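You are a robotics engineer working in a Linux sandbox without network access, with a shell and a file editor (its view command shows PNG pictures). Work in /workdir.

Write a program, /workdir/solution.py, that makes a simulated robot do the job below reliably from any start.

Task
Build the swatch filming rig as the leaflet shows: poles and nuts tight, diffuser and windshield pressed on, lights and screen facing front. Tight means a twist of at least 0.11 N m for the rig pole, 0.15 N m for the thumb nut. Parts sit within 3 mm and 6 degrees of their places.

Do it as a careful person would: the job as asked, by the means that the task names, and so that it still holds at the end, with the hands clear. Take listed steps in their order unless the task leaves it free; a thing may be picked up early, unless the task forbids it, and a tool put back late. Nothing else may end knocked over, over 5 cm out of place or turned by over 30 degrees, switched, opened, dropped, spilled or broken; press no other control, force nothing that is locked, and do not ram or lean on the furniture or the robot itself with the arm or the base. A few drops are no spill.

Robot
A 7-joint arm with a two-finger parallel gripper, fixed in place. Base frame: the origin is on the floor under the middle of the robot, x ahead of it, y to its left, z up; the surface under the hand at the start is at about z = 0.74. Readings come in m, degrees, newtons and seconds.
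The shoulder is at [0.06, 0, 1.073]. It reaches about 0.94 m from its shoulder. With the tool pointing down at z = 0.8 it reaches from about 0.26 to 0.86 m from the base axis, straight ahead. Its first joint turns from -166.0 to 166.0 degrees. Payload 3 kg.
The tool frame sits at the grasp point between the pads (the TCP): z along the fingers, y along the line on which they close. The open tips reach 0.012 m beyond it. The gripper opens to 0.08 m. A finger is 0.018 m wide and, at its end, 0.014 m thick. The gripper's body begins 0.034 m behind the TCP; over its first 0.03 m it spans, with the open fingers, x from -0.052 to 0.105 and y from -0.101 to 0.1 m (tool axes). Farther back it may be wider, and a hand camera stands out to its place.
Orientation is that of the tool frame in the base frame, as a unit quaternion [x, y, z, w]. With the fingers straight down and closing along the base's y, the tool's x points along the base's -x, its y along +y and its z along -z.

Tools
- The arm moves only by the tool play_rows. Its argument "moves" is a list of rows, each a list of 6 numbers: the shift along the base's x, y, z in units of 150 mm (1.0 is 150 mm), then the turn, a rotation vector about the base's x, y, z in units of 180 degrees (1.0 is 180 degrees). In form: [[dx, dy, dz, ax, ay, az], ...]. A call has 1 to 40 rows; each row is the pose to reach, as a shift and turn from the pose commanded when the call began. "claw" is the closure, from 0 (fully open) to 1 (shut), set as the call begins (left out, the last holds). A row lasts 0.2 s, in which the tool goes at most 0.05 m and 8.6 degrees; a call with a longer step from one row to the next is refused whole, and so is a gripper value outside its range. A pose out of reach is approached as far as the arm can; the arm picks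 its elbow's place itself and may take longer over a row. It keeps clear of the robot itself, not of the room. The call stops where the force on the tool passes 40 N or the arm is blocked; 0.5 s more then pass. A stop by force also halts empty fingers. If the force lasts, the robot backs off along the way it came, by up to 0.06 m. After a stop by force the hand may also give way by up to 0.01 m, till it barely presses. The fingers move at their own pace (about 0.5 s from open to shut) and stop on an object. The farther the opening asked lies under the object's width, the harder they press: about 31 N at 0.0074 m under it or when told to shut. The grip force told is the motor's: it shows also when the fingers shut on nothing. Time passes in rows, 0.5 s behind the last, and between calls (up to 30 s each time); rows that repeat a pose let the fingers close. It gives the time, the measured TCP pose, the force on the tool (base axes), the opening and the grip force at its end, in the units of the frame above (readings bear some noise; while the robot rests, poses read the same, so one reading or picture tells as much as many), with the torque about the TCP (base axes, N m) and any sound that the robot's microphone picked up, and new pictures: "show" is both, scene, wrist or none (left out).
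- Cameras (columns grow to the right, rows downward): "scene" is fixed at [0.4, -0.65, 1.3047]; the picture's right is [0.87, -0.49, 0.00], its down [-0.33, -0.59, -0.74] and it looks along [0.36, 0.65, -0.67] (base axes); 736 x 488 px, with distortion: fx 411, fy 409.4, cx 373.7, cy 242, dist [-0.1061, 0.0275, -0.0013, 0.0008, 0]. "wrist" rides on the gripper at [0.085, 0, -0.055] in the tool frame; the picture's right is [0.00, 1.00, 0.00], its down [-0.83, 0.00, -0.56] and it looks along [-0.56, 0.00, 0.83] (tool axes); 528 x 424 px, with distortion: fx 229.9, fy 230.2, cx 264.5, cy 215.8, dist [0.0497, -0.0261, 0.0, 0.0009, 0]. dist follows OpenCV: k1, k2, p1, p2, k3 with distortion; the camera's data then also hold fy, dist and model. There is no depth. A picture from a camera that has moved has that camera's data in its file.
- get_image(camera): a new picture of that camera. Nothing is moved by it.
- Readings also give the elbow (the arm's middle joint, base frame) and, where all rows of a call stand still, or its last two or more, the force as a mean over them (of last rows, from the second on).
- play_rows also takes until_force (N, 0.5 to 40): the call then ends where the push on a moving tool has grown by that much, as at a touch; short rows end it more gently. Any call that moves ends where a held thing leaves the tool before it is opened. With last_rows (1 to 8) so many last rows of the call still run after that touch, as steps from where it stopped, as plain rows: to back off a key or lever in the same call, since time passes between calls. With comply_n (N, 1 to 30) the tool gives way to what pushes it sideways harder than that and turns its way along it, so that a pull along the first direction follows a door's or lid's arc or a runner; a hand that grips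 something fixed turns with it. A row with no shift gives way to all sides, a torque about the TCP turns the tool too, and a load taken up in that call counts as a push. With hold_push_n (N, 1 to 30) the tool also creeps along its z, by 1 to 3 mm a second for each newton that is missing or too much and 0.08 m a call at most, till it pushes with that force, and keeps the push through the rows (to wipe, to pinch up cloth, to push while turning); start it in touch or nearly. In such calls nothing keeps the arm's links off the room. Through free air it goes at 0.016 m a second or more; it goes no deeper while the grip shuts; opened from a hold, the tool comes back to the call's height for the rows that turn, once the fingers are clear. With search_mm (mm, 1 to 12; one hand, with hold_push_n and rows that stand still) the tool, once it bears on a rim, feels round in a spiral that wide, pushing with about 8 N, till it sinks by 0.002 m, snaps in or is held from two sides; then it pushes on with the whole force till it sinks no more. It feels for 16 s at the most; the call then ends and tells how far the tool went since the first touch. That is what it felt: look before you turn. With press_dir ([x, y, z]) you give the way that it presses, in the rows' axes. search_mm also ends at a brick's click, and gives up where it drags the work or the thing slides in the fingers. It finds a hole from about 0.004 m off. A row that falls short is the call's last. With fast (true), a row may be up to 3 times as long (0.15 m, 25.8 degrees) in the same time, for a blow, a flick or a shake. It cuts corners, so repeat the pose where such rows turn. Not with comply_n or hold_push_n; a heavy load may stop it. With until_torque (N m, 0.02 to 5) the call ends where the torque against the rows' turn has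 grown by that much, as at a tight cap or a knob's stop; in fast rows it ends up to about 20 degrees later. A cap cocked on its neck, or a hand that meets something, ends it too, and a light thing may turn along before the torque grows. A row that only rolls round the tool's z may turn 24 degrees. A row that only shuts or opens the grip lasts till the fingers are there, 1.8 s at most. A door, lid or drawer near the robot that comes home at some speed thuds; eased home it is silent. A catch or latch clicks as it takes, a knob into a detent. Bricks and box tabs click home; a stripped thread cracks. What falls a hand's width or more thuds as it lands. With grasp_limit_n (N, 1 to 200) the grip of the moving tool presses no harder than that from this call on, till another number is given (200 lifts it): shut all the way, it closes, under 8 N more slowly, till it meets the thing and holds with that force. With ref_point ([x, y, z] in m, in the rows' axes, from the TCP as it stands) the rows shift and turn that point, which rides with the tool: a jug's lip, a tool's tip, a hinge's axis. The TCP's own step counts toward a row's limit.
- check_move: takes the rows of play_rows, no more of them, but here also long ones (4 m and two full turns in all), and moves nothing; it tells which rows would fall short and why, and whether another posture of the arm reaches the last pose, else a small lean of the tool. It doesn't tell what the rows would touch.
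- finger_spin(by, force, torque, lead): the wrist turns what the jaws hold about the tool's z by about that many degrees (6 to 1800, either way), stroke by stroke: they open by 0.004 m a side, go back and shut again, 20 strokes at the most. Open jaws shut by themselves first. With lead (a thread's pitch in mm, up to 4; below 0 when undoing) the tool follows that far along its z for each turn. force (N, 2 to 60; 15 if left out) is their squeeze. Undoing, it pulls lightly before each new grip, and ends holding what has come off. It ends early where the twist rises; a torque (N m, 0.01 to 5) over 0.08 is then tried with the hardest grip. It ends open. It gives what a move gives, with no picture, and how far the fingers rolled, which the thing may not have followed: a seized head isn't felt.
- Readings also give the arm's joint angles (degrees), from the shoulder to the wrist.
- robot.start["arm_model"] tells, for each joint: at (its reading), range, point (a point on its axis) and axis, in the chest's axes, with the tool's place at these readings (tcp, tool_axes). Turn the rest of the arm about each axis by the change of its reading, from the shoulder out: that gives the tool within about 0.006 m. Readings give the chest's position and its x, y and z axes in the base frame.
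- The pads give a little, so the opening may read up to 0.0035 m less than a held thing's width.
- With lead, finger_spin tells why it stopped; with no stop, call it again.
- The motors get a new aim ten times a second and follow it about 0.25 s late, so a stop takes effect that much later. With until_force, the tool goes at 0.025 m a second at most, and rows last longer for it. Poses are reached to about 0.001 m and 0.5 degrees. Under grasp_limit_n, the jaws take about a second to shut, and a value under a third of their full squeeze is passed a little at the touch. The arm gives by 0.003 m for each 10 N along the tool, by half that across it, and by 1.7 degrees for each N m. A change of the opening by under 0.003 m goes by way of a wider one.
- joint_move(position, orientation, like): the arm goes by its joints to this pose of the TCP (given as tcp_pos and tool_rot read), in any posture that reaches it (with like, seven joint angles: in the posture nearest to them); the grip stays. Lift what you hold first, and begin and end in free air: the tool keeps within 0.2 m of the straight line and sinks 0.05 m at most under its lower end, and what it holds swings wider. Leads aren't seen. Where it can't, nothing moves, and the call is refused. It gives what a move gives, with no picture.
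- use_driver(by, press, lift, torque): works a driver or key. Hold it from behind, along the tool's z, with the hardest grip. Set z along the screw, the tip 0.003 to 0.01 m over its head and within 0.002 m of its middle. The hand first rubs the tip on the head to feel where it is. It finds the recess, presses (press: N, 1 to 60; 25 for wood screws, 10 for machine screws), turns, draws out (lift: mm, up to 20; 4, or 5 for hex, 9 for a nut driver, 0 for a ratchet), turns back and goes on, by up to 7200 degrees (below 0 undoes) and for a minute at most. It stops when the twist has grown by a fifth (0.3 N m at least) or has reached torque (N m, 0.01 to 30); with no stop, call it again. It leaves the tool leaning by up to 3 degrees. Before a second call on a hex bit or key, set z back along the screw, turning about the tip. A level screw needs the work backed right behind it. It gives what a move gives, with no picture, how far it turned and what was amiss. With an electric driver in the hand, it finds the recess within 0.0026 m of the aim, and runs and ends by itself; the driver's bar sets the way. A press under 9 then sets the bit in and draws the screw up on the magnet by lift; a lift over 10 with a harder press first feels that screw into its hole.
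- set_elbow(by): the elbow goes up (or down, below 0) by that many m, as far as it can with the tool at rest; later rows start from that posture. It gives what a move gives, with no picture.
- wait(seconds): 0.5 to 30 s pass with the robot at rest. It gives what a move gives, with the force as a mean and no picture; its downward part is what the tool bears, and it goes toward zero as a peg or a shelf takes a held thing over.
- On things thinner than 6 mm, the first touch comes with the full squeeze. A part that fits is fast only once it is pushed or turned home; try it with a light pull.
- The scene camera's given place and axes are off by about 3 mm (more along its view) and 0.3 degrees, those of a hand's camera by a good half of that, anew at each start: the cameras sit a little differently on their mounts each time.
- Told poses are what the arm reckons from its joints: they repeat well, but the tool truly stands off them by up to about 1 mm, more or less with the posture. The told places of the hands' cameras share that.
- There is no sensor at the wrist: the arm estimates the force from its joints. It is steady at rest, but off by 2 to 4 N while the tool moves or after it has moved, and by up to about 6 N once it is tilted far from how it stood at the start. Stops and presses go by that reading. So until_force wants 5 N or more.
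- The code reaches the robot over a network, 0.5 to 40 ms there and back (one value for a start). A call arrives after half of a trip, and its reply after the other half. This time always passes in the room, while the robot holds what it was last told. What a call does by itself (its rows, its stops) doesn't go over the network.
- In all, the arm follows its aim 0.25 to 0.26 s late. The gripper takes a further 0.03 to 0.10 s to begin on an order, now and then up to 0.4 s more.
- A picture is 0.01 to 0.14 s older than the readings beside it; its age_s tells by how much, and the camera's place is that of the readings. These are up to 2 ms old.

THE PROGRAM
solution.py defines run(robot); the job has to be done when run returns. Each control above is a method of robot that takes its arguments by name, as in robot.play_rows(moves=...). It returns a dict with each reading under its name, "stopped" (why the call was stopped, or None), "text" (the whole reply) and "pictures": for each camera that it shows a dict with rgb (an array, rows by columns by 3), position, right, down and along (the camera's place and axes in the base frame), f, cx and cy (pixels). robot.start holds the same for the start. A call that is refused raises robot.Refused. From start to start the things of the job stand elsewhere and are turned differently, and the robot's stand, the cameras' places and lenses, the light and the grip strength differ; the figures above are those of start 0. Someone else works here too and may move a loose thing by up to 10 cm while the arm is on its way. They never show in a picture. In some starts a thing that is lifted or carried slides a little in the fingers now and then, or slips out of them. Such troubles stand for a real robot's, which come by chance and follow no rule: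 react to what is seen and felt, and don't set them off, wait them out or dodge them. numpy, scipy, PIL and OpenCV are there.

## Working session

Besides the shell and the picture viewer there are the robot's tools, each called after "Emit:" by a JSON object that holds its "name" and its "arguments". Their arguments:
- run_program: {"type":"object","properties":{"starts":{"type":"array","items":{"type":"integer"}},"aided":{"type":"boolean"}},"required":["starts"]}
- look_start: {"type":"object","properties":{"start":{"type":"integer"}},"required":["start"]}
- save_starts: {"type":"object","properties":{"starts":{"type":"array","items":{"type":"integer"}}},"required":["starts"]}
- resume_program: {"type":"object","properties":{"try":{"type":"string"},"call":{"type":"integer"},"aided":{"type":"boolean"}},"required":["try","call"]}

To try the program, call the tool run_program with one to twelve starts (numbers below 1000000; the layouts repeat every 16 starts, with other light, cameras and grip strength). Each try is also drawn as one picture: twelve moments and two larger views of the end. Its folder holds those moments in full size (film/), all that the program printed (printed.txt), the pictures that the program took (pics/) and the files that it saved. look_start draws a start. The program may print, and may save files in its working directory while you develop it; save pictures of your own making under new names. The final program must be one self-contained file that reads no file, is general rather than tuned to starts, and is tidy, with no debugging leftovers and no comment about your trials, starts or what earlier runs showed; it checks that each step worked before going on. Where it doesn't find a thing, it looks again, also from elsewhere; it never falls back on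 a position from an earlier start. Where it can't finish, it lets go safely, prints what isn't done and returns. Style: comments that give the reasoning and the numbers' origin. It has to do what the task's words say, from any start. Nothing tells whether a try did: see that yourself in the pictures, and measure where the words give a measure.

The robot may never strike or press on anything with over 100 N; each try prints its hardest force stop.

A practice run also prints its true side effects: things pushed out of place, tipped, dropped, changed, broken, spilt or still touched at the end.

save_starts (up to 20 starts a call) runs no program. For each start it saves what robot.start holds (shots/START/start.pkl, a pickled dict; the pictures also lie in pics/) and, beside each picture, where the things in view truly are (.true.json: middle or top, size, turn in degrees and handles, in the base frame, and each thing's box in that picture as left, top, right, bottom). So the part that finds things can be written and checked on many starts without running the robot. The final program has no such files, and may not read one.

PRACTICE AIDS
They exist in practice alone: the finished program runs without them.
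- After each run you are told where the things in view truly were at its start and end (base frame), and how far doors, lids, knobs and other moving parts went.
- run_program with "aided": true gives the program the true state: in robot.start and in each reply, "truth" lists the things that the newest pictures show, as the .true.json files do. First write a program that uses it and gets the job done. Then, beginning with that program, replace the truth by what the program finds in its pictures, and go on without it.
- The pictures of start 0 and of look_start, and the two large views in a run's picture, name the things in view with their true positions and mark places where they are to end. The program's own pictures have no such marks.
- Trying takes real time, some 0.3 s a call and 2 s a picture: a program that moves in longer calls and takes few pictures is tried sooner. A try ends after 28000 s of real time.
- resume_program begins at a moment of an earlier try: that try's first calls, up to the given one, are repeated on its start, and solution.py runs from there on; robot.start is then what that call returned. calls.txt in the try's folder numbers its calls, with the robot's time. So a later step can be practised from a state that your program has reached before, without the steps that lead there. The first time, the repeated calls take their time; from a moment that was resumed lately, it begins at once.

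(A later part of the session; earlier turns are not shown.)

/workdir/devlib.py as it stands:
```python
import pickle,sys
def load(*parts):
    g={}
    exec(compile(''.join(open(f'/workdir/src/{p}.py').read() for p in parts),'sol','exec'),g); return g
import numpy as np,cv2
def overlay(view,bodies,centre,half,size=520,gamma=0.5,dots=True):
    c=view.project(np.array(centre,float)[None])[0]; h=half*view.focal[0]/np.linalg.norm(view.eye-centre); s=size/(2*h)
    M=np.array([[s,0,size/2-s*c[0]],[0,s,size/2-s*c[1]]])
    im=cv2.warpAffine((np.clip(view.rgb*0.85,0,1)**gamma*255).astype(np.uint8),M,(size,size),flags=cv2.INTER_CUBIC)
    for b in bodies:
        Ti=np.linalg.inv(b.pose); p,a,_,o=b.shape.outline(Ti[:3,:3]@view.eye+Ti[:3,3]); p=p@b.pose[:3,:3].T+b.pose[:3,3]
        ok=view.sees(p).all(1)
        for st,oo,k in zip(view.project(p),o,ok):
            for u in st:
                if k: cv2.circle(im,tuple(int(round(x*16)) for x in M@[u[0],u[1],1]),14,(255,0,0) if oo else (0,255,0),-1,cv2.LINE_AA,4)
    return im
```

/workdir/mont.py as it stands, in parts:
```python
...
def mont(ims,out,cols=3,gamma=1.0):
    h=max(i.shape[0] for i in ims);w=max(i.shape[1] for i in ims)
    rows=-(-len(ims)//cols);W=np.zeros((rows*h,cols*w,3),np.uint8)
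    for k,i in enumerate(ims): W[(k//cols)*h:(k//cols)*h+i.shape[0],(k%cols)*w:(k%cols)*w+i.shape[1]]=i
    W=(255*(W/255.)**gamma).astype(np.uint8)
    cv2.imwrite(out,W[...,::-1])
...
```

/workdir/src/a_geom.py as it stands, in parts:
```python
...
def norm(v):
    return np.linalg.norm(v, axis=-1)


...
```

Emit:
{"name": "run_program", "arguments": {"starts": [17,19,20,21,22,23,24,25,26,28,29,30], "aided": true}}

```text
start 17: the program ran to its end; ended at 62 s after 56 calls; force stops 0; side effects: none; picture: runs/011_start17/film.png
truly, at the start (base frame, m): rig foot middle [0.599, -0.083, 0.756], turned -89.0 degrees; cross bar middle [0.731, -0.121, 0.748], turned -86.0 degrees; ring light middle [0.665, 0.115, 0.749], turned -90.0 degrees; microphone middle [0.533, -0.49, 0.774], turned -82.0 degrees; fill light middle [0.635, -0.303, 0.781], turned -90.0 degrees; colour filter middle [0.73, -0.29, 0.769], turned -88.0 degrees; shutter remote middle [0.784, -0.25, 0.765], turned 83.0 degrees; battery pack middle [0.722, -0.557, 0.757], turned -176.0 degrees; phone middle [0.749, -0.398, 0.819], turned -89.0 degrees; rig pole middle [0.434, 0.168, 0.789], turned -68.0 degrees; rig pole middle [0.524, 0.274, 0.789], turned -66.0 degrees; thumb nut middle [0.439, -0.257, 0.747], turned -107.0 degrees; thumb nut middle [0.534, -0.243, 0.747], turned -77.0 degrees; diffuser ring middle [0.728, 0.282, 0.745], turned 23.0 degrees; foam windshield middle [0.671, -0.377, 0.757], turned -133.0 degrees
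truly, at the end (base frame, m): rig foot middle [0.599, -0.083, 0.756], turned -89.0 degrees; cross bar middle [0.731, -0.121, 0.748], turned -86.0 degrees; ring light middle [0.665, 0.115, 0.749], turned -90.0 degrees; microphone middle [0.533, -0.49, 0.774], turned -82.0 degrees; fill light middle [0.635, -0.303, 0.781], turned -90.0 degrees; colour filter middle [0.73, -0.29, 0.769], turned -88.0 degrees; shutter remote middle [0.784, -0.25, 0.765], turned 83.0 degrees; battery pack middle [0.722, -0.557, 0.757], turned -176.0 degrees; phone middle [0.749, -0.398, 0.819], turned -89.0 degrees; rig pole middle [0.434, 0.168, 0.789], turned -68.0 degrees; rig pole middle [0.524, 0.274, 0.789], turned -66.0 degrees; thumb nut middle [0.439, -0.257, 0.747], turned -107.0 degrees; thumb nut middle [0.534, -0.243, 0.747], turned -77.0 degrees; diffuser ring middle [0.728, 0.282, 0.745], turned 23.0 degrees; foam windshield middle [0.671, -0.377, 0.757], turned -133.0 degrees

start 19: the program ran to its end; ended at 58 s after 54 calls; force stops 0; side effects: none; picture: runs/011_start19/film.png
truly, at the start (base frame, m): rig foot middle [0.427, -0.122, 0.756], turned 9.0 degrees; cross bar middle [0.705, -0.122, 0.748], turned -97.0 degrees; ring light middle [0.662, 0.095, 0.749], turned -92.0 degrees; microphone middle [0.806, -0.313, 0.774], turned -13.0 degrees; fill light middle [0.611, -0.273, 0.781], turned -106.0 degrees; colour filter middle [0.729, -0.296, 0.769], turned -75.0 degrees; shutter remote middle [0.68, -0.552, 0.765], turned -6.0 degrees; battery pack middle [0.546, -0.552, 0.757], turned -92.0 degrees; phone middle [0.753, -0.406, 0.819], turned -92.0 degrees; rig pole middle [0.512, 0.228, 0.789], turned -59.0 degrees; rig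 pole middle [0.493, 0.175, 0.789], turned -129.0 degrees; thumb nut middle [0.54, -0.29, 0.747], turned -106.0 degrees; thumb nut middle [0.452, -0.317, 0.747], turned -90.0 degrees; diffuser ring middle [0.695, 0.269, 0.745], turned 17.0 degrees; foam windshield middle [0.595, -0.406, 0.757], turned -80.0 degrees; parts block middle [0.62, -0.247, 0.749], turned -106.0 degrees
truly, at the end (base frame, m): rig foot middle [0.427, -0.122, 0.756], turned 9.0 degrees; cross bar middle [0.705, -0.122, 0.748], turned -97.0 degrees; ring light middle [0.662, 0.095, 0.749], turned -92.0 degrees; microphone middle [0.806, -0.313, 0.774], turned -13.0 degrees; fill light middle [0.611, -0.273, 0.781], turned -106.0 degrees; colour filter middle [0.729, -0.296, 0.769], turned -75.0 degrees; shutter remote middle [0.68, -0.552, 0.765], turned -6.0 degrees; battery pack middle [0.546, -0.552, 0.757], turned -92.0 degrees; phone middle [0.753, -0.406, 0.819], turned -92.0 degrees; rig pole middle [0.512, 0.228, 0.789], turned -59.0 degrees; rig pole middle [0.493, 0.175, 0.789], turned -129.0 degrees; thumb nut middle [0.54, -0.29, 0.747], turned -106.0 degrees; thumb nut middle [0.452, -0.317, 0.747], turned -90.0 degrees; diffuser ring middle [0.695, 0.269, 0.745], turned 17.0 degrees; foam windshield middle [0.595, -0.406, 0.757], turned -80.0 degrees

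start 20: the program ran to its end; ended at 60 s after 56 calls; force stops 0; side effects: none; picture: runs/011_start20/film.png
truly, at the start (base frame, m): rig foot middle [0.47, 0.153, 0.756], turned -19.0 degrees; cross bar middle [0.543, 0.43, 0.748], turned -154.0 degrees; ring light middle [0.455, 0.565, 0.749], turned -37.0 degrees; microphone middle [0.77, 0.351, 0.774], turned 130.0 degrees; fill light middle [0.702, 0.274, 0.781], turned -62.0 degrees; colour filter middle [0.716, 0.417, 0.769], turned -50.0 degrees; shutter remote middle [0.6, 0.344, 0.765], turned -56.0 degrees; battery pack middle [0.696, 0.044, 0.757], turned -75.0 degrees; phone middle [0.898, 0.299, 0.819], turned -67.0 degrees; rig pole middle [0.282, 0.427, 0.789], turned -30.0 degrees; rig pole middle [0.303, 0.694, 0.789], turned -76.0 degrees; thumb nut middle [0.592, 0.293, 0.747], turned -68.0 degrees; thumb nut middle [0.607, 0.233, 0.747], turned 92.0 degrees; diffuser ring middle [0.205, 0.558, 0.745], turned -162.0 degrees; foam windshield middle [0.702, 0.135, 0.757], turned 107.0 degrees
truly, at the end (base frame, m): rig foot middle [0.47, 0.153, 0.756], turned -19.0 degrees; cross bar middle [0.543, 0.43, 0.748], turned -154.0 degrees; ring light middle [0.455, 0.565, 0.749], turned -37.0 degrees; microphone middle [0.77, 0.351, 0.774], turned 130.0 degrees; fill light middle [0.702, 0.274, 0.781], turned -62.0 degrees; colour filter middle [0.716, 0.417, 0.769], turned -50.0 degrees; shutter remote middle [0.6, 0.344, 0.765], turned -56.0 degrees; battery pack middle [0.696, 0.044, 0.757], turned -75.0 degrees; rig pole middle [0.282, 0.427, 0.789], turned -30.0 degrees; rig pole middle [0.303, 0.694, 0.789], turned -76.0 degrees; thumb nut middle [0.592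, 0.293, 0.747], turned -68.0 degrees; thumb nut middle [0.607, 0.233, 0.747], turned 92.0 degrees; diffuser ring middle [0.205, 0.558, 0.745], turned -162.0 degrees; foam windshield middle [0.702, 0.135, 0.757], turned 107.0 degrees

start 21: the program ran to its end; ended at 60 s after 56 calls; force stops 0; side effects: none; picture: runs/011_start21/film.png
truly, at the start (base frame, m): rig foot middle [0.459, 0.37, 0.756], turned 80.0 degrees; cross bar middle [0.575, 0.489, 0.748], turned -44.0 degrees; ring light middle [0.415, 0.621, 0.749], turned -45.0 degrees; microphone middle [0.639, 0.493, 0.774], turned 98.0 degrees; fill light middle [0.694, 0.287, 0.781], turned -41.0 degrees; colour filter middle [0.707, 0.382, 0.769], turned -33.0 degrees; shutter remote middle [0.861, 0.223, 0.765], turned -151.0 degrees; battery pack middle [0.56, 0.081, 0.757], turned 30.0 degrees; phone middle [0.793, 0.311, 0.819], turned -38.0 degrees; rig pole middle [0.196, 0.534, 0.789], turned -81.0 degrees; rig pole middle [0.199, 0.691, 0.789], turned -66.0 degrees; thumb nut middle [0.58, 0.247, 0.747], turned -32.0 degrees; thumb nut middle [0.545, 0.207, 0.747], turned 148.0 degrees; diffuser ring middle [0.303, 0.757, 0.745], turned -136.0 degrees; foam windshield middle [0.62, 0.164, 0.757], turned -38.0 degrees; parts block middle [0.674, 0.306, 0.749], turned -41.0 degrees
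truly, at the end (base frame, m): rig foot middle [0.459, 0.37, 0.756], turned 80.0 degrees; cross bar middle [0.575, 0.489, 0.748], turned -44.0 degrees; ring light middle [0.415, 0.621, 0.749], turned -45.0 degrees; microphone middle [0.639, 0.493, 0.774], turned 98.0 degrees; fill light middle [0.694, 0.287, 0.781], turned -41.0 degrees; colour filter middle [0.707, 0.382, 0.769], turned -33.0 degrees; shutter remote middle [0.861, 0.223, 0.765], turned -151.0 degrees; battery pack middle [0.56, 0.081, 0.757], turned 30.0 degrees; phone middle [0.793, 0.311, 0.819], turned -38.0 degrees; rig pole middle [0.196, 0.534, 0.789], turned -81.0 degrees; rig pole middle [0.199, 0.691, 0.789], turned -66.0 degrees; thumb nut middle [0.58, 0.247, 0.747], turned -32.0 degrees; thumb nut middle [0.545, 0.207, 0.747], turned 148.0 degrees; diffuser ring middle [0.303, 0.757, 0.745], turned -136.0 degrees; foam windshield middle [0.62, 0.164, 0.757], turned -38.0 degrees

start 22: the program ran to its end; ended at 58 s after 54 calls; force stops 0; side effects: none; picture: runs/011_start22/film.png
truly, at the start (base frame, m): rig foot middle [0.627, -0.055, 0.756], turned -93.0 degrees; cross bar middle [0.739, -0.068, 0.748], turned -96.0 degrees; ring light middle [0.685, 0.181, 0.749], turned -94.0 degrees; microphone middle [0.503, -0.278, 0.774], turned -3.0 degrees; fill light middle [0.618, -0.303, 0.781], turned -120.0 degrees; colour filter middle [0.723, -0.243, 0.769], turned -97.0 degrees; shutter remote middle [0.448, -0.035, 0.765], turned -118.0 degrees; battery pack middle [0.453, -0.343, 0.757], turned 21.0 degrees; phone middle [0.766, -0.35, 0.819], turned -71.0 degrees; rig pole middle [0.487, 0.164, 0.789], turned -77.0 degrees; rig pole middle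 [0.52, 0.282, 0.789], turned -111.0 degrees; thumb nut middle [0.474, -0.213, 0.747], turned -83.0 degrees; thumb nut middle [0.55, -0.32, 0.747], turned -67.0 degrees; diffuser ring middle [0.696, 0.38, 0.745], turned -42.0 degrees; foam windshield middle [0.584, -0.369, 0.757], turned -1.0 degrees
truly, at the end (base frame, m): rig foot middle [0.627, -0.055, 0.756], turned -93.0 degrees; cross bar middle [0.739, -0.068, 0.748], turned -96.0 degrees; ring light middle [0.685, 0.181, 0.749], turned -94.0 degrees; microphone middle [0.503, -0.278, 0.774], turned -3.0 degrees; fill light middle [0.618, -0.303, 0.781], turned -120.0 degrees; colour filter middle [0.723, -0.243, 0.769], turned -97.0 degrees; shutter remote middle [0.448, -0.035, 0.765], turned -118.0 degrees; battery pack middle [0.453, -0.343, 0.757], turned 21.0 degrees; phone middle [0.766, -0.35, 0.819], turned -71.0 degrees; rig pole middle [0.487, 0.164, 0.789], turned -77.0 degrees; rig pole middle [0.52, 0.282, 0.789], turned -111.0 degrees; thumb nut middle [0.474, -0.213, 0.747], turned -83.0 degrees; thumb nut middle [0.55, -0.32, 0.747], turned -67.0 degrees; diffuser ring middle [0.696, 0.38, 0.745], turned -42.0 degrees; foam windshield middle [0.584, -0.369, 0.757], turned -1.0 degrees

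start 23: the program ran to its end; ended at 59 s after 56 calls; force stops 0; side effects: none; picture: runs/011_start23/film.png
truly, at the start (base frame, m): rig foot middle [0.445, 0.379, 0.756], turned 82.0 degrees; cross bar middle [0.617, 0.5, 0.748], turned -59.0 degrees; ring light middle [0.416, 0.643, 0.749], turned -45.0 degrees; microphone middle [0.607, 0.293, 0.75], turned -46.0 degrees; fill light middle [0.693, 0.303, 0.781], turned -40.0 degrees; colour filter middle [0.721, 0.379, 0.769], turned -52.0 degrees; shutter remote middle [0.894, 0.23, 0.765], turned 178.0 degrees; battery pack middle [0.555, 0.177, 0.757], turned -55.0 degrees; phone middle [0.826, 0.331, 0.819], turned -49.0 degrees; rig pole middle [0.178, 0.498, 0.789], turned -11.0 degrees; rig pole middle [0.292, 0.524, 0.789], turned -22.0 degrees; thumb nut middle [0.61, 0.263, 0.747], turned -34.0 degrees; thumb nut middle [0.664, 0.226, 0.747], turned -74.0 degrees; diffuser ring middle [0.328, 0.787, 0.745], turned -7.0 degrees; foam windshield middle [0.722, 0.196, 0.757], turned -46.0 degrees; parts block middle [0.672, 0.321, 0.749], turned -40.0 degrees
truly, at the end (base frame, m): rig foot middle [0.445, 0.379, 0.756], turned 82.0 degrees; cross bar middle [0.617, 0.5, 0.748], turned -59.0 degrees; ring light middle [0.416, 0.643, 0.749], turned -45.0 degrees; microphone middle [0.607, 0.293, 0.75], turned -46.0 degrees; fill light middle [0.693, 0.303, 0.781], turned -40.0 degrees; colour filter middle [0.721, 0.379, 0.769], turned -52.0 degrees; shutter remote middle [0.894, 0.23, 0.765], turned 178.0 degrees; battery pack middle [0.555, 0.177, 0.757], turned -55.0 degrees; phone middle [0.826, 0.331, 0.819], turned -49.0 degrees; rig pole middle [0.178,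 0.498, 0.789], turned -11.0 degrees; rig pole middle [0.292, 0.524, 0.789], turned -22.0 degrees; thumb nut middle [0.61, 0.263, 0.747], turned -34.0 degrees; thumb nut middle [0.664, 0.226, 0.747], turned -74.0 degrees; diffuser ring middle [0.328, 0.787, 0.745], turned -7.0 degrees; foam windshield middle [0.722, 0.196, 0.757], turned -46.0 degrees

start 24: the program ran to its end; ended at 59 s after 56 calls; force stops 0; side effects: none; picture: runs/011_start24/film.png
truly, at the start (base frame, m): rig foot middle [0.612, -0.039, 0.756], turned -84.0 degrees; cross bar middle [0.727, -0.042, 0.748], turned 94.0 degrees; ring light middle [0.665, 0.165, 0.749], turned -90.0 degrees; microphone middle [0.49, -0.088, 0.774], turned -40.0 degrees; fill light middle [0.626, -0.277, 0.781], turned -92.0 degrees; colour filter middle [0.722, -0.23, 0.769], turned -84.0 degrees; shutter remote middle [0.832, -0.357, 0.765], turned 111.0 degrees; battery pack middle [0.518, -0.446, 0.757], turned 157.0 degrees; phone middle [0.725, -0.38, 0.819], turned -79.0 degrees; rig pole middle [0.532, 0.187, 0.789], turned -99.0 degrees; rig pole middle [0.463, 0.225, 0.789], turned -59.0 degrees; thumb nut middle [0.456, -0.157, 0.747], turned 119.0 degrees; thumb nut middle [0.551, -0.228, 0.747], turned -116.0 degrees; diffuser ring middle [0.651, 0.325, 0.745], turned -87.0 degrees; foam windshield middle [0.506, -0.336, 0.757], turned 69.0 degrees; parts block middle [0.628, -0.249, 0.749], turned -92.0 degrees
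truly, at the end (base frame, m): rig foot middle [0.612, -0.039, 0.756], turned -84.0 degrees; cross bar middle [0.727, -0.042, 0.748], turned 94.0 degrees; ring light middle [0.665, 0.165, 0.749], turned -90.0 degrees; microphone middle [0.49, -0.088, 0.774], turned -40.0 degrees; fill light middle [0.626, -0.277, 0.781], turned -92.0 degrees; colour filter middle [0.722, -0.23, 0.769], turned -84.0 degrees; battery pack middle [0.518, -0.446, 0.757], turned 157.0 degrees; phone middle [0.725, -0.38, 0.819], turned -79.0 degrees; rig pole middle [0.532, 0.187, 0.789], turned -99.0 degrees; rig pole middle [0.463, 0.225, 0.789], turned -59.0 degrees; thumb nut middle [0.456, -0.157, 0.747], turned 119.0 degrees; thumb nut middle [0.551, -0.228, 0.747], turned -116.0 degrees; diffuser ring middle [0.651, 0.325, 0.745], turned -87.0 degrees; foam windshield middle [0.506, -0.336, 0.757], turned 69.0 degrees; leaflet middle [0.91, 0.042, 0.873], turned -94.0 degrees

start 25: the program ran to its end; ended at 61 s after 56 calls; force stops 0; side effects: none; picture: runs/011_start25/film.png
truly, at the start (base frame, m): rig foot middle [0.576, 0.375, 0.756], turned -48.0 degrees; cross bar middle [0.665, 0.47, 0.748], turned -42.0 degrees; ring light middle [0.468, 0.573, 0.749], turned -40.0 degrees; microphone middle [0.413, 0.268, 0.774], turned 116.0 degrees; fill light middle [0.751, 0.236, 0.781], turned -38.0 degrees; colour filter middle [0.785, 0.334, 0.769], turned -21.0 degrees; shutter remote middle [0.772, 0.042, 0.765], turned -163.0 degrees; battery pack middle [0.497, 0.189, 0.757], turned -75.0 degrees; phone middle [0.934, 0.269, 0.819], turned -54.0 degrees; rig pole middle [0.262, 0.5, 0.789], turned -78.0 degrees; rig pole middle [0.329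, 0.438, 0.789], turned -75.0 degrees; thumb nut middle [0.558, 0.156, 0.747], turned -51.0 degrees; thumb nut middle [0.7, 0.193, 0.747], turned -65.0 degrees; diffuser ring middle [0.328, 0.639, 0.745], turned 45.0 degrees; foam windshield middle [0.822, 0.178, 0.757], turned -87.0 degrees
truly, at the end (base frame, m): rig foot middle [0.576, 0.375, 0.756], turned -48.0 degrees; cross bar middle [0.665, 0.47, 0.748], turned -42.0 degrees; ring light middle [0.468, 0.573, 0.749], turned -40.0 degrees; microphone middle [0.413, 0.268, 0.774], turned 116.0 degrees; fill light middle [0.751, 0.236, 0.781], turned -38.0 degrees; colour filter middle [0.785, 0.334, 0.769], turned -21.0 degrees; shutter remote middle [0.772, 0.042, 0.765], turned -163.0 degrees; battery pack middle [0.497, 0.189, 0.757], turned -75.0 degrees; phone middle [0.934, 0.269, 0.819], turned -54.0 degrees; rig pole middle [0.262, 0.5, 0.789], turned -78.0 degrees; rig pole middle [0.329, 0.438, 0.789], turned -75.0 degrees; thumb nut middle [0.558, 0.156, 0.747], turned -51.0 degrees; thumb nut middle [0.7, 0.193, 0.747], turned -65.0 degrees; diffuser ring middle [0.328, 0.639, 0.745], turned 45.0 degrees; foam windshield middle [0.822, 0.178, 0.757], turned -87.0 degrees

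start 26: the program ran to its end; ended at 61 s after 56 calls; force stops 0; side effects: none; picture: runs/011_start26/film.png
truly, at the start (base frame, m): rig foot middle [0.512, 0.378, 0.756], turned 120.0 degrees; cross bar middle [0.621, 0.494, 0.748], turned -37.0 degrees; ring light middle [0.453, 0.61, 0.749], turned -45.0 degrees; microphone middle [0.376, 0.317, 0.774], turned -62.0 degrees; fill light middle [0.701, 0.238, 0.781], turned -38.0 degrees; colour filter middle [0.766, 0.397, 0.769], turned -45.0 degrees; shutter remote middle [0.824, 0.322, 0.765], turned -4.0 degrees; battery pack middle [0.806, 0.031, 0.757], turned 57.0 degrees; phone middle [0.872, 0.228, 0.819], turned -57.0 degrees; rig pole middle [0.362, 0.487, 0.789], turned -68.0 degrees; rig pole middle [0.232, 0.563, 0.789], turned -49.0 degrees; thumb nut middle [0.52, 0.175, 0.747], turned -40.0 degrees; thumb nut middle [0.574, 0.159, 0.747], turned -42.0 degrees; diffuser ring middle [0.355, 0.737, 0.745], turned -26.0 degrees; foam windshield middle [0.636, 0.199, 0.757], turned -52.0 degrees
truly, at the end (base frame, m): rig foot middle [0.512, 0.378, 0.756], turned 120.0 degrees; cross bar middle [0.621, 0.494, 0.748], turned -37.0 degrees; ring light middle [0.453, 0.61, 0.749], turned -45.0 degrees; microphone middle [0.376, 0.317, 0.774], turned -62.0 degrees; fill light middle [0.701, 0.238, 0.781], turned -38.0 degrees; colour filter middle [0.766, 0.397, 0.769], turned -45.0 degrees; shutter remote middle [0.824, 0.322, 0.765], turned -4.0 degrees; battery pack middle [0.806, 0.031, 0.757], turned 57.0 degrees; phone middle [0.872, 0.228, 0.819], turned -57.0 degrees; rig pole middle [0.362, 0.487, 0.789], turned -68.0 degrees; rig pole middle [0.232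, 0.563, 0.789], turned -49.0 degrees; thumb nut middle [0.52, 0.175, 0.747], turned -40.0 degrees; thumb nut middle [0.574, 0.159, 0.747], turned -42.0 degrees; diffuser ring middle [0.355, 0.737, 0.745], turned -26.0 degrees; foam windshield middle [0.636, 0.199, 0.757], turned -52.0 degrees

start 28: the program ran to its end; ended at 58 s after 56 calls; force stops 0; side effects: none; picture: runs/011_start28/film.png
truly, at the start (base frame, m): rig foot middle [0.62, 0.491, 0.756], turned -48.0 degrees; cross bar middle [0.454, 0.264, 0.748], turned 141.0 degrees; ring light middle [0.425, 0.587, 0.749], turned -45.0 degrees; microphone middle [0.499, 0.326, 0.774], turned -16.0 degrees; fill light middle [0.706, 0.26, 0.781], turned -47.0 degrees; colour filter middle [0.756, 0.358, 0.769], turned -31.0 degrees; shutter remote middle [0.797, 0.398, 0.765], turned -177.0 degrees; battery pack middle [0.585, 0.34, 0.757], turned -38.0 degrees; phone middle [0.867, 0.251, 0.819], turned -21.0 degrees; rig pole middle [0.291, 0.541, 0.789], turned -29.0 degrees; rig pole middle [0.237, 0.499, 0.789], turned -75.0 degrees; thumb nut middle [0.596, 0.243, 0.747], turned -34.0 degrees; thumb nut middle [0.639, 0.137, 0.747], turned -10.0 degrees; diffuser ring middle [0.223, 0.662, 0.745], turned 173.0 degrees; foam windshield middle [0.685, 0.107, 0.757], turned -31.0 degrees; parts block middle [0.688, 0.281, 0.749], turned -47.0 degrees
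truly, at the end (base frame, m): rig foot middle [0.62, 0.491, 0.756], turned -48.0 degrees; cross bar middle [0.454, 0.264, 0.748], turned 141.0 degrees; ring light middle [0.425, 0.587, 0.749], turned -45.0 degrees; microphone middle [0.499, 0.326, 0.774], turned -16.0 degrees; fill light middle [0.706, 0.26, 0.781], turned -47.0 degrees; colour filter middle [0.756, 0.358, 0.769], turned -31.0 degrees; shutter remote middle [0.797, 0.398, 0.765], turned -177.0 degrees; battery pack middle [0.585, 0.34, 0.757], turned -38.0 degrees; phone middle [0.867, 0.251, 0.819], turned -21.0 degrees; rig pole middle [0.291, 0.541, 0.789], turned -29.0 degrees; rig pole middle [0.237, 0.499, 0.789], turned -75.0 degrees; thumb nut middle [0.596, 0.243, 0.747], turned -34.0 degrees; thumb nut middle [0.639, 0.137, 0.747], turned -10.0 degrees; diffuser ring middle [0.223, 0.662, 0.745], turned 173.0 degrees; foam windshield middle [0.685, 0.107, 0.757], turned -31.0 degrees

start 29: the program ran to its end; ended at 57 s after 54 calls; force stops 0; side effects: none; picture: runs/011_start29/film.png
truly, at the start (base frame, m): rig foot middle [0.543, -0.21, 0.756], turned 156.0 degrees; cross bar middle [0.717, -0.23, 0.748], turned -90.0 degrees; ring light middle [0.665, 0.015, 0.749], turned -90.0 degrees; microphone middle [0.373, -0.268, 0.774], turned -168.0 degrees; fill light middle [0.646, -0.437, 0.781], turned -85.0 degrees; colour filter middle [0.716, -0.39, 0.769], turned -91.0 degrees; shutter remote middle [0.766, -0.269, 0.765], turned -12.0 degrees; battery pack middle [0.555, -0.556, 0.757], turned 43.0 degrees; phone middle [0.728, -0.494, 0.819], turned -75.0 degrees; rig pole middle [0.604, 0.103, 0.789], turned -76.0 degrees; rig pole middle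 [0.531, 0.174, 0.789], turned -120.0 degrees; thumb nut middle [0.478, -0.385, 0.747], turned -67.0 degrees; thumb nut middle [0.573, -0.38, 0.747], turned -99.0 degrees; diffuser ring middle [0.396, 0.034, 0.745], turned 13.0 degrees; foam windshield middle [0.558, -0.488, 0.757], turned -118.0 degrees
truly, at the end (base frame, m): rig foot middle [0.543, -0.21, 0.756], turned 156.0 degrees; cross bar middle [0.717, -0.23, 0.748], turned -90.0 degrees; ring light middle [0.665, 0.015, 0.749], turned -90.0 degrees; microphone middle [0.373, -0.268, 0.774], turned -168.0 degrees; fill light middle [0.646, -0.437, 0.781], turned -85.0 degrees; colour filter middle [0.716, -0.39, 0.769], turned -91.0 degrees; shutter remote middle [0.766, -0.269, 0.765], turned -12.0 degrees; battery pack middle [0.555, -0.556, 0.757], turned 43.0 degrees; phone middle [0.728, -0.494, 0.819], turned -75.0 degrees; rig pole middle [0.604, 0.103, 0.789], turned -76.0 degrees; rig pole middle [0.531, 0.174, 0.789], turned -120.0 degrees; thumb nut middle [0.478, -0.385, 0.747], turned -67.0 degrees; thumb nut middle [0.573, -0.38, 0.747], turned -99.0 degrees; diffuser ring middle [0.396, 0.034, 0.745], turned 13.0 degrees; foam windshield middle [0.558, -0.488, 0.757], turned -118.0 degrees

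start 30: the program ran to its end; ended at 62 s after 56 calls; force stops 0; side effects: none; picture: runs/011_start30/film.png
truly, at the start (base frame, m): rig foot middle [0.457, -0.201, 0.756], turned -123.0 degrees; cross bar middle [0.783, -0.191, 0.748], turned -93.0 degrees; ring light middle [0.694, 0.015, 0.749], turned -87.0 degrees; microphone middle [0.663, -0.186, 0.774], turned -147.0 degrees; fill light middle [0.649, -0.407, 0.781], turned -77.0 degrees; colour filter middle [0.737, -0.385, 0.769], turned -93.0 degrees; shutter remote middle [0.689, -0.609, 0.765], turned 51.0 degrees; battery pack middle [0.706, -0.271, 0.757], turned 66.0 degrees; phone middle [0.702, -0.506, 0.819], turned -91.0 degrees; rig pole middle [0.465, 0.032, 0.789], turned -114.0 degrees; rig pole middle [0.55, 0.162, 0.789], turned -104.0 degrees; thumb nut middle [0.48, -0.376, 0.747], turned -95.0 degrees; thumb nut middle [0.558, -0.463, 0.747], turned -84.0 degrees; diffuser ring middle [0.761, 0.19, 0.745], turned -61.0 degrees; foam windshield middle [0.501, -0.484, 0.757], turned -96.0 degrees; parts block middle [0.643, -0.379, 0.749], turned -77.0 degrees
truly, at the end (base frame, m): rig foot middle [0.457, -0.201, 0.756], turned -123.0 degrees; cross bar middle [0.783, -0.191, 0.748], turned -93.0 degrees; ring light middle [0.694, 0.015, 0.749], turned -87.0 degrees; microphone middle [0.663, -0.186, 0.774], turned -147.0 degrees; fill light middle [0.649, -0.407, 0.781], turned -77.0 degrees; colour filter middle [0.737, -0.385, 0.769], turned -93.0 degrees; shutter remote middle [0.689, -0.609, 0.765], turned 51.0 degrees; battery pack middle [0.706, -0.271, 0.757], turned 66.0 degrees; phone middle [0.702, -0.506, 0.819], turned -91.0 degrees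; rig pole middle [0.465, 0.032, 0.789], turned -114.0 degrees; rig pole middle [0.55, 0.162, 0.789], turned -104.0 degrees; thumb nut middle [0.48, -0.376, 0.747], turned -95.0 degrees; thumb nut middle [0.558, -0.463, 0.747], turned -84.0 degrees; diffuser ring middle [0.761, 0.19, 0.745], turned -61.0 degrees; foam windshield middle [0.501, -0.484, 0.757], turned -96.0 degrees
```

```bash
cd /workdir; ls -la --time-style=full-iso runs/011*/printed.txt | cut -c30-; grep -hE "^(no|refused)|False" runs/01[01]*/printed.txt | cut -c1-200
```

```text
 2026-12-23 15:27:12.874541187 +0000 runs/011_start17/printed.txt
 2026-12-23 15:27:09.742541328 +0000 runs/011_start19/printed.txt
 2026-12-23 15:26:53.198542071 +0000 runs/011_start20/printed.txt
 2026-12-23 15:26:34.938542891 +0000 runs/011_start21/printed.txt
 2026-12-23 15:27:08.902541366 +0000 runs/011_start22/printed.txt
 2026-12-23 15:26:55.910541949 +0000 runs/011_start23/printed.txt
 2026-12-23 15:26:30.915187062 +0000 runs/011_start24/printed.txt
 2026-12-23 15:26:33.754542944 +0000 runs/011_start25/printed.txt
 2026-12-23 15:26:34.966542890 +0000 runs/011_start26/printed.txt
 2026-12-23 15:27:12.718541194 +0000 runs/011_start28/printed.txt
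 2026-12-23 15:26:52.998542080 +0000 runs/011_start29/printed.txt
 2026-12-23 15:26:56.670541915 +0000 runs/011_start30/printed.txt
no visit rig foot [[-20. -51.  -0. 174.   0.  56.  -4.]] [-1.]
no visit shutter remote [[ -6. -50.  -0. 174.  -0.  55.  -2.]] [-1.]
no visit diffuser ring [[ -4. -67.  -0. 174.  -0.  66. -27.]] [-1.]
```

```bash
cd /workdir && cat >> devlib.py <<'E'
def loadall(p):
    f=open(p,'rb');o=[]
    while 1:
        try:o.append(pickle.load(f))
        except EOFError:return o
import glob
SURV={int(p.split('start')[1].split('/')[0]):p for p in glob.glob('/workdir/runs/01[01]_*/shots.pkl')}
E
python3 - <<'E'
from devlib import *; from mont import *
S=loadall(SURV[28])
mont([s['rgb'] for s in S[2:14]],'pics/a.png',3)
names={}
for k,p in sorted(SURV.items()):
    for s in loadall(p):
        for t in s['truth']: names.setdefault(t['name'],{})[k,tuple(np.round(t['centre'],2))]=t
for n,d in names.items():
    if n in('leaflet',) or len(d)<12 and n!='parts block':
        for k,t in d.items(): print(k[0],t)
E
```

```text
16 {'name': 'remote rest', 'centre': [0.638, -0.385, 0.748], 'size': [0.05, 0.04, 0.016], 'yaw': -90.0, 'tilt': 0, 'foot_top_z': [0.74, 0.756]}
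17 {'name': 'remote rest', 'centre': [0.638, -0.485, 0.748], 'size': [0.05, 0.04, 0.016], 'yaw': -90.0, 'tilt': 0, 'foot_top_z': [0.74, 0.756]}
18 {'name': 'remote rest', 'centre': [0.865, 0.179, 0.748], 'size': [0.05, 0.04, 0.016], 'yaw': -45.0, 'tilt': 0, 'foot_top_z': [0.74, 0.756]}
19 {'name': 'remote rest', 'centre': [0.638, -0.485, 0.748], 'size': [0.05, 0.04, 0.016], 'yaw': -90.0, 'tilt': 0, 'foot_top_z': [0.74, 0.756]}
20 {'name': 'remote rest', 'centre': [0.829, 0.144, 0.748], 'size': [0.05, 0.04, 0.016], 'yaw': -45.0, 'tilt': 0, 'foot_top_z': [0.74, 0.756]}
21 {'name': 'remote rest', 'centre': [0.794, 0.179, 0.748], 'size': [0.05, 0.04, 0.016], 'yaw': -45.0, 'tilt': 0, 'foot_top_z': [0.74, 0.756]}
23 {'name': 'remote rest', 'centre': [0.794, 0.179, 0.748], 'size': [0.05, 0.04, 0.016], 'yaw': -45.0, 'tilt': 0, 'foot_top_z': [0.74, 0.756]}
26 {'name': 'remote rest', 'centre': [0.829, 0.144, 0.748], 'size': [0.05, 0.04, 0.016], 'yaw': -45.0, 'tilt': 0, 'foot_top_z': [0.74, 0.756]}
30 {'name': 'remote rest', 'centre': [0.638, -0.585, 0.748], 'size': [0.05, 0.04, 0.016], 'yaw': -90.0, 'tilt': 0, 'foot_top_z': [0.74, 0.756]}
16 {'name': 'filter holder', 'centre': [0.686, -0.213, 0.749], 'size': [0.06, 0.04, 0.018], 'yaw': -71.0, 'tilt': 0, 'foot_top_z': [0.74, 0.758]}
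18 {'name': 'filter holder', 'centre': [0.8, 0.399, 0.749], 'size': [0.06, 0.04, 0.018], 'yaw': -16.0, 'tilt': 0, 'foot_top_z': [0.74, 0.758]}
19 {'name': 'filter holder', 'centre': [0.729, -0.296, 0.749], 'size': [0.06, 0.04, 0.018], 'yaw': -75.0, 'tilt': 0, 'foot_top_z': [0.74, 0.758]}
20 {'name': 'filter holder', 'centre': [0.716, 0.417, 0.749], 'size': [0.06, 0.04, 0.018], 'yaw': -50.0, 'tilt': 0, 'foot_top_z': [0.74, 0.758]}
21 {'name': 'filter holder', 'centre': [0.707, 0.382, 0.749], 'size': [0.06, 0.04, 0.018], 'yaw': -33.0, 'tilt': 0, 'foot_top_z': [0.74, 0.758]}
22 {'name': 'filter holder', 'centre': [0.723, -0.243, 0.749], 'size': [0.06, 0.04, 0.018], 'yaw': -97.0, 'tilt': 0, 'foot_top_z': [0.74, 0.758]}
24 {'name': 'filter holder', 'centre': [0.722, -0.23, 0.749], 'size': [0.06, 0.04, 0.018], 'yaw': -84.0, 'tilt': 0, 'foot_top_z': [0.74, 0.758]}
29 {'name': 'filter holder', 'centre': [0.716, -0.39, 0.749], 'size': [0.06, 0.04, 0.018], 'yaw': -91.0, 'tilt': 0, 'foot_top_z': [0.74, 0.758]}
16 {'name': 'leaflet', 'centre': [0.912, 0.037, 0.873], 'size': [0.42, 0.193, 0.265], 'yaw': -88.0, 'tilt': 0, 'foot_top_z': [0.74, 1.005]}
18 {'name': 'leaflet', 'centre': [0.796, 0.644, 0.873], 'size': [0.42, 0.193, 0.265], 'yaw': -45.0, 'tilt': 0, 'foot_top_z': [0.74, 1.005]}
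19 {'name': 'leaflet', 'centre': [0.897, -0.067, 0.873], 'size': [0.42, 0.193, 0.265], 'yaw': -89.0, 'tilt': 0, 'foot_top_z': [0.74, 1.005]}
21 {'name': 'leaflet', 'centre': [0.704, 0.659, 0.873], 'size': [0.42, 0.193, 0.265], 'yaw': -47.0, 'tilt': 0, 'foot_top_z': [0.74, 1.005]}
22 {'name': 'leaflet', 'centre': [0.91, -0.057, 0.873], 'size': [0.42, 0.193, 0.265], 'yaw': -91.0, 'tilt': 0, 'foot_top_z': [0.74, 1.005]}
23 {'name': 'leaflet', 'centre': [0.722, 0.652, 0.873], 'size': [0.42, 0.193, 0.265], 'yaw': -45.0, 'tilt': 0, 'foot_top_z': [0.74, 1.005]}
24 {'name': 'leaflet', 'centre': [0.91, 0.042, 0.873], 'size': [0.42, 0.193, 0.265], 'yaw': -94.0, 'tilt': 0, 'foot_top_z': [0.74, 1.005]}
25 {'name': 'leaflet', 'centre': [0.803, 0.56, 0.873], 'size': [0.42, 0.193, 0.265], 'yaw': -45.0, 'tilt': 0, 'foot_top_z': [0.74, 1.005]}
26 {'name': 'leaflet', 'centre': [0.738, 0.64, 0.873], 'size': [0.42, 0.193, 0.265], 'yaw': -46.0, 'tilt': 0, 'foot_top_z': [0.74, 1.005]}
28 {'name': 'leaflet', 'centre': [0.758, 0.616, 0.873], 'size': [0.42, 0.193, 0.265], 'yaw': -45.0, 'tilt': 0, 'foot_top_z': [0.74, 1.005]}
29 {'name': 'leaflet', 'centre': [0.902, -0.143, 0.873], 'size': [0.42, 0.193, 0.265], 'yaw': -92.0, 'tilt': 0, 'foot_top_z': [0.74, 1.005]}
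30 {'name': 'leaflet', 'centre': [0.925, -0.216, 0.873], 'size': [0.42, 0.193, 0.265], 'yaw': -90.0, 'tilt': 0, 'foot_top_z': [0.74, 1.005]}
```

View /workdir/pics/a.png

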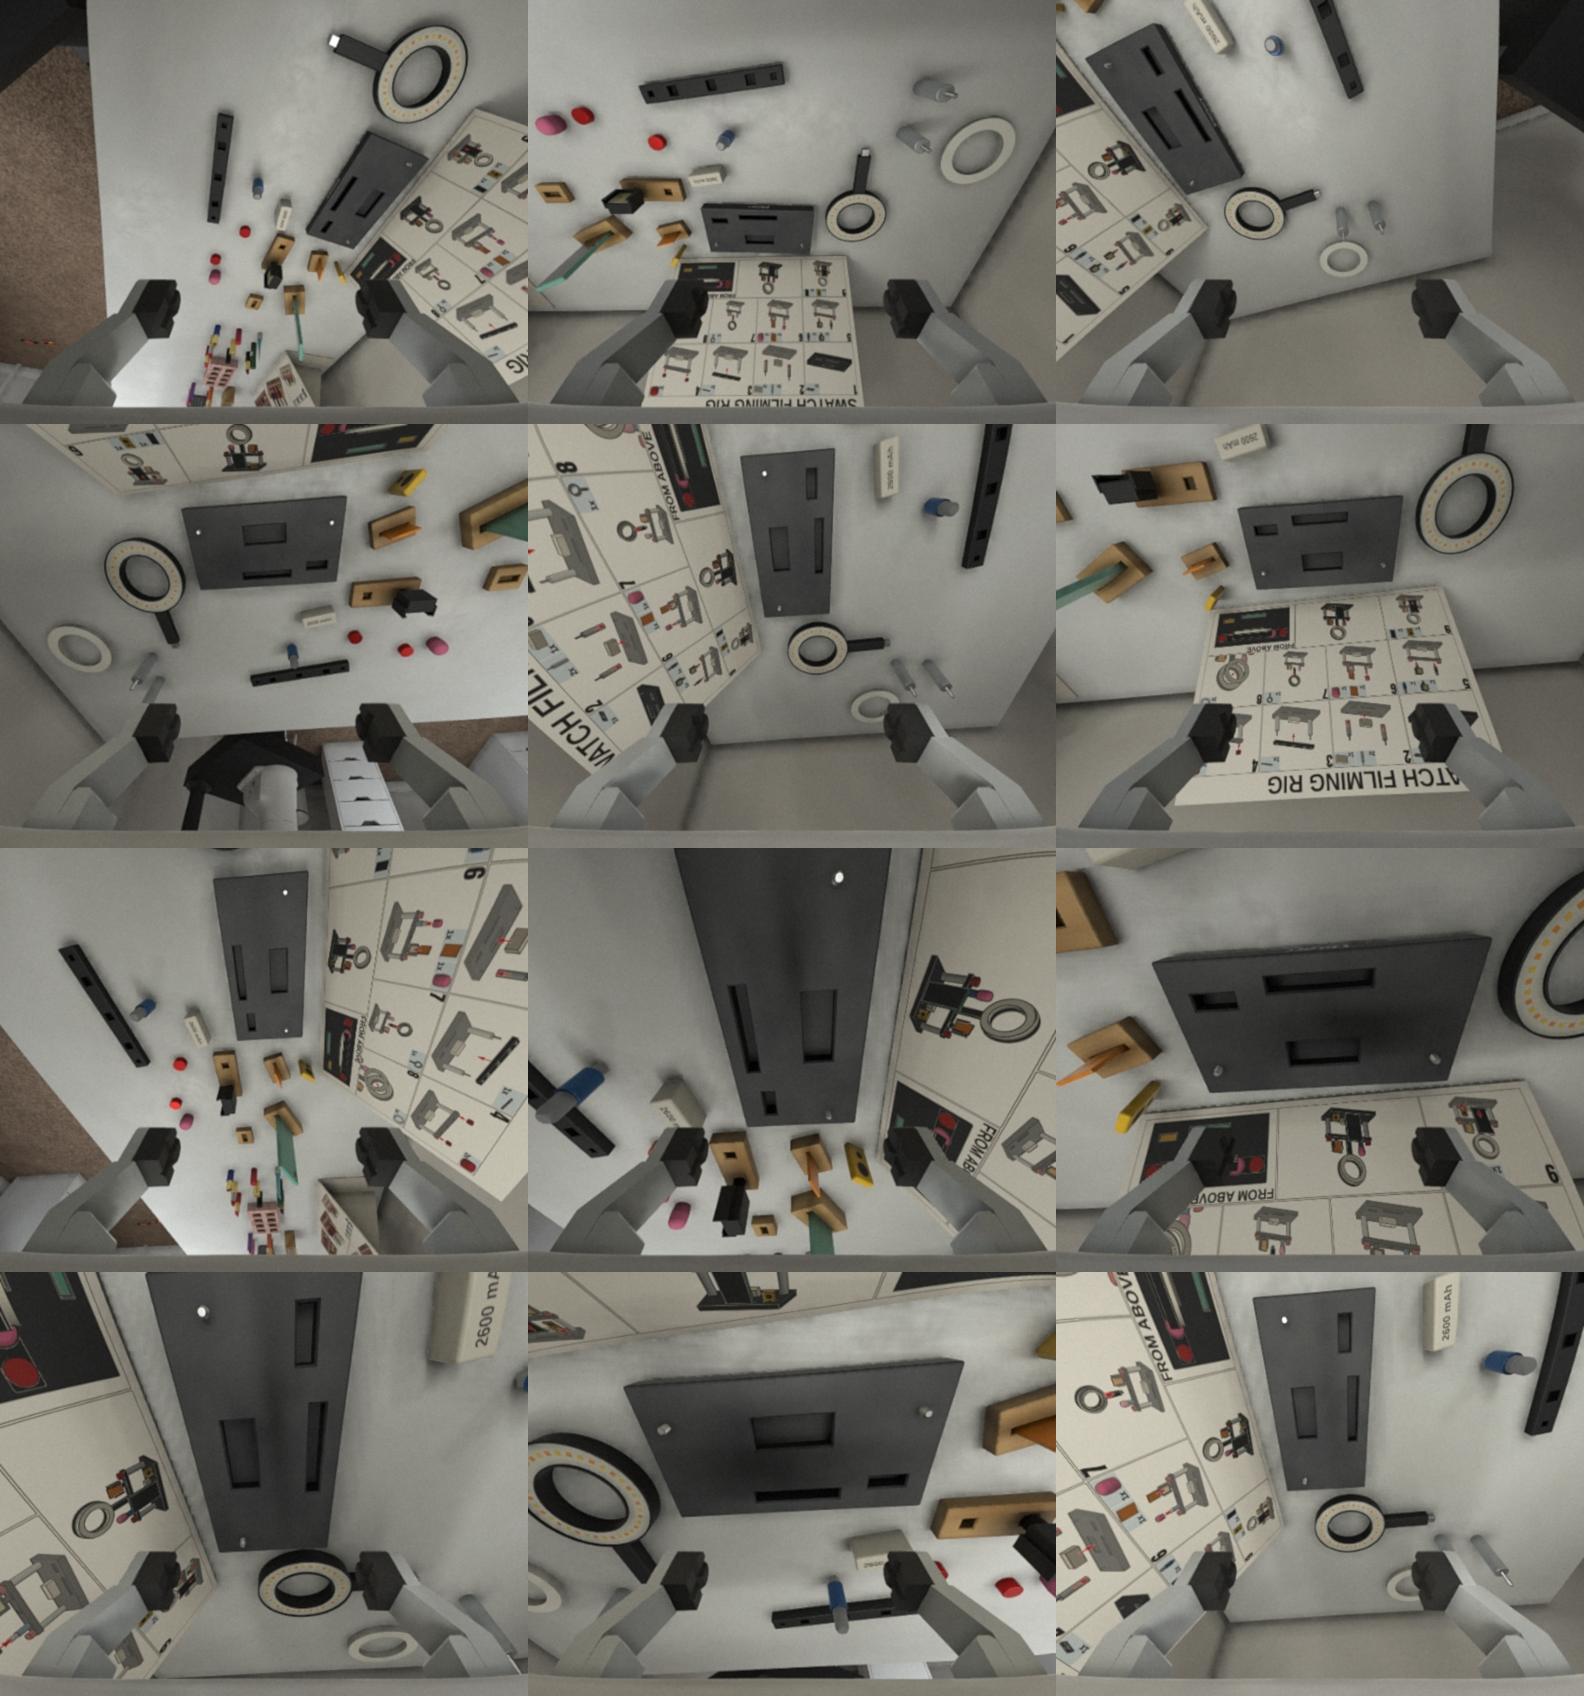

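```bash
cd /workdir && python3 - <<'E'
from devlib import *
W={}
for k,p in sorted(SURV.items()):
    th=[]
    for s in loadall(p):
        for t in s['truth']:
            if not any(u['name']==t['name'] and np.linalg.norm(np.subtract(u['centre'],t['centre']))<.01 for u in th): th.append(t)
    W[k%16]=th
pickle.dump(W,open('worlds.pkl','wb'))
print(set((t['name'],tuple(t['size'])) for th in W.values() for t in th if t['name'] not in 'rig foot,cross bar,ring light,microphone,fill light,colour filter,shutter remote,battery pack,phone,rig pole,thumb nut,diffuser ring,foam windshield'.split(',')))
print([t for t in W[7] if t['name'] in('microphone',)]); print([t for t in W[0] if 'phone' in t['name']])
print({k:[n for n in('leaflet','remote rest') if not any(t['name']==n for t in th)] for k,th in W.items()})
E
python3 - <<'E'
import sys; sys.path.insert(0,'/workdir')
from devlib import *; from mont import *
S=pickle.load(open('/workdir/runs/004_start0/shots.pkl','rb'))
print([s['tag'] for s in S])
E
```

```text
{('filter holder', (0.06, 0.04, 0.018)), ('remote rest', (0.05, 0.04, 0.016)), ('leaflet', (0.42, 0.193, 0.265)), ('parts block', (0.11, 0.044, 0.018))}
[{'name': 'microphone', 'centre': [0.607, 0.293, 0.75], 'size': [0.021, 0.021, 0.068], 'yaw': -46.0, 'tilt': 90, 'foot_top_z': [0.736, 0.765]}]
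[{'name': 'microphone', 'centre': [0.482, -0.273, 0.774], 'size': [0.021, 0.021, 0.068], 'yaw': 20.0, 'tilt': 0, 'foot_top_z': [0.74, 0.808]}, {'name': 'phone', 'centre': [0.804, -0.288, 0.819], 'size': [0.074, 0.009, 0.146], 'yaw': -84.0, 'tilt': 0, 'foot_top_z': [0.746, 0.892]}]
{0: [], 1: ['leaflet'], 2: [], 3: [], 4: ['leaflet'], 5: [], 6: ['remote rest'], 7: [], 8: ['remote rest'], 9: ['remote rest'], 10: [], 12: ['remote rest'], 13: ['remote rest'], 14: []}
['rig foot', 'rig foot', 'rig foot', 'rig foot', 'rig foot', 'rig foot', 'rig foot', 'rig foot', 'rig foot', 'fill light', 'fill light', 'fill light', 'fill light', 'ring light', 'ring light', 'ring light', 'rig pole pre', 'rig pole held', 'rig pole show', 'rig pole show', 'rig pole show', 'rig pole show', 'rig pole show', 'thumb nut pre', 'thumb nut held', 'thumb nut show', 'thumb nut show', 'thumb nut show', 'thumb nut show', 'thumb nut show', 'microphone pre', 'microphone held', 'microphone show', 'microphone show', 'microphone show', 'microphone show', 'microphone show', 'foam windshield pre', 'foam windshield held', 'foam windshield show', 'foam windshield show', 'foam windshield show', 'foam windshield show', 'foam windshield show', 'fill light pre', 'fill light held', 'fill light show', 'fill light show', 'fill light show', 'fill light show', 'fill light show', 'colour filter pre', 'colour filter held', 'colour filter show', 'colour filter show', 'colour filter show', 'colour filter show', 'colour filter show', 'shutter remote pre', 'shutter remote held', 'shutter remote show', 'shutter remote show', 'shutter remote show', 'shutter remote show', 'shutter remote show', 'battery pack pre', 'battery pack held', 'battery pack show', 'battery pack show', 'battery pack show', 'battery pack show', 'battery pack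 show', 'cross bar pre', 'cross bar held', 'cross bar show', 'cross bar show', 'cross bar show', 'cross bar show', 'cross bar show', 'ring light pre', 'ring light held', 'ring light show', 'ring light show', 'ring light show', 'ring light show', 'ring light show', 'diffuser ring pre', 'diffuser ring held', 'diffuser ring show', 'diffuser ring show', 'diffuser ring show', 'diffuser ring show', 'diffuser ring show']
```

```bash
cd /workdir && python3 - <<'E'
from devlib import *; from mont import *
S=pickle.load(open('/workdir/runs/004_start0/shots.pkl','rb'))
ims=[]
for n in('thumb nut pre','microphone pre','microphone held','foam windshield pre','fill light pre','colour filter pre','shutter remote pre','shutter remote held','battery pack pre'):
    s=[s for s in S if s['tag']==n][0]; ims.append(s['rgb'][::-1,::-1][:,60:-60])
T=loadall(SURV[24])+loadall(SURV[29])+loadall(SURV[23])
for s in T:
    if s['tag'] in('visit phone',): ims.append(s['rgb'][::-1,::-1][:,60:-60])
mont(ims,'pics/a.png',4,0.75)
E
```

```text
(no output)
```

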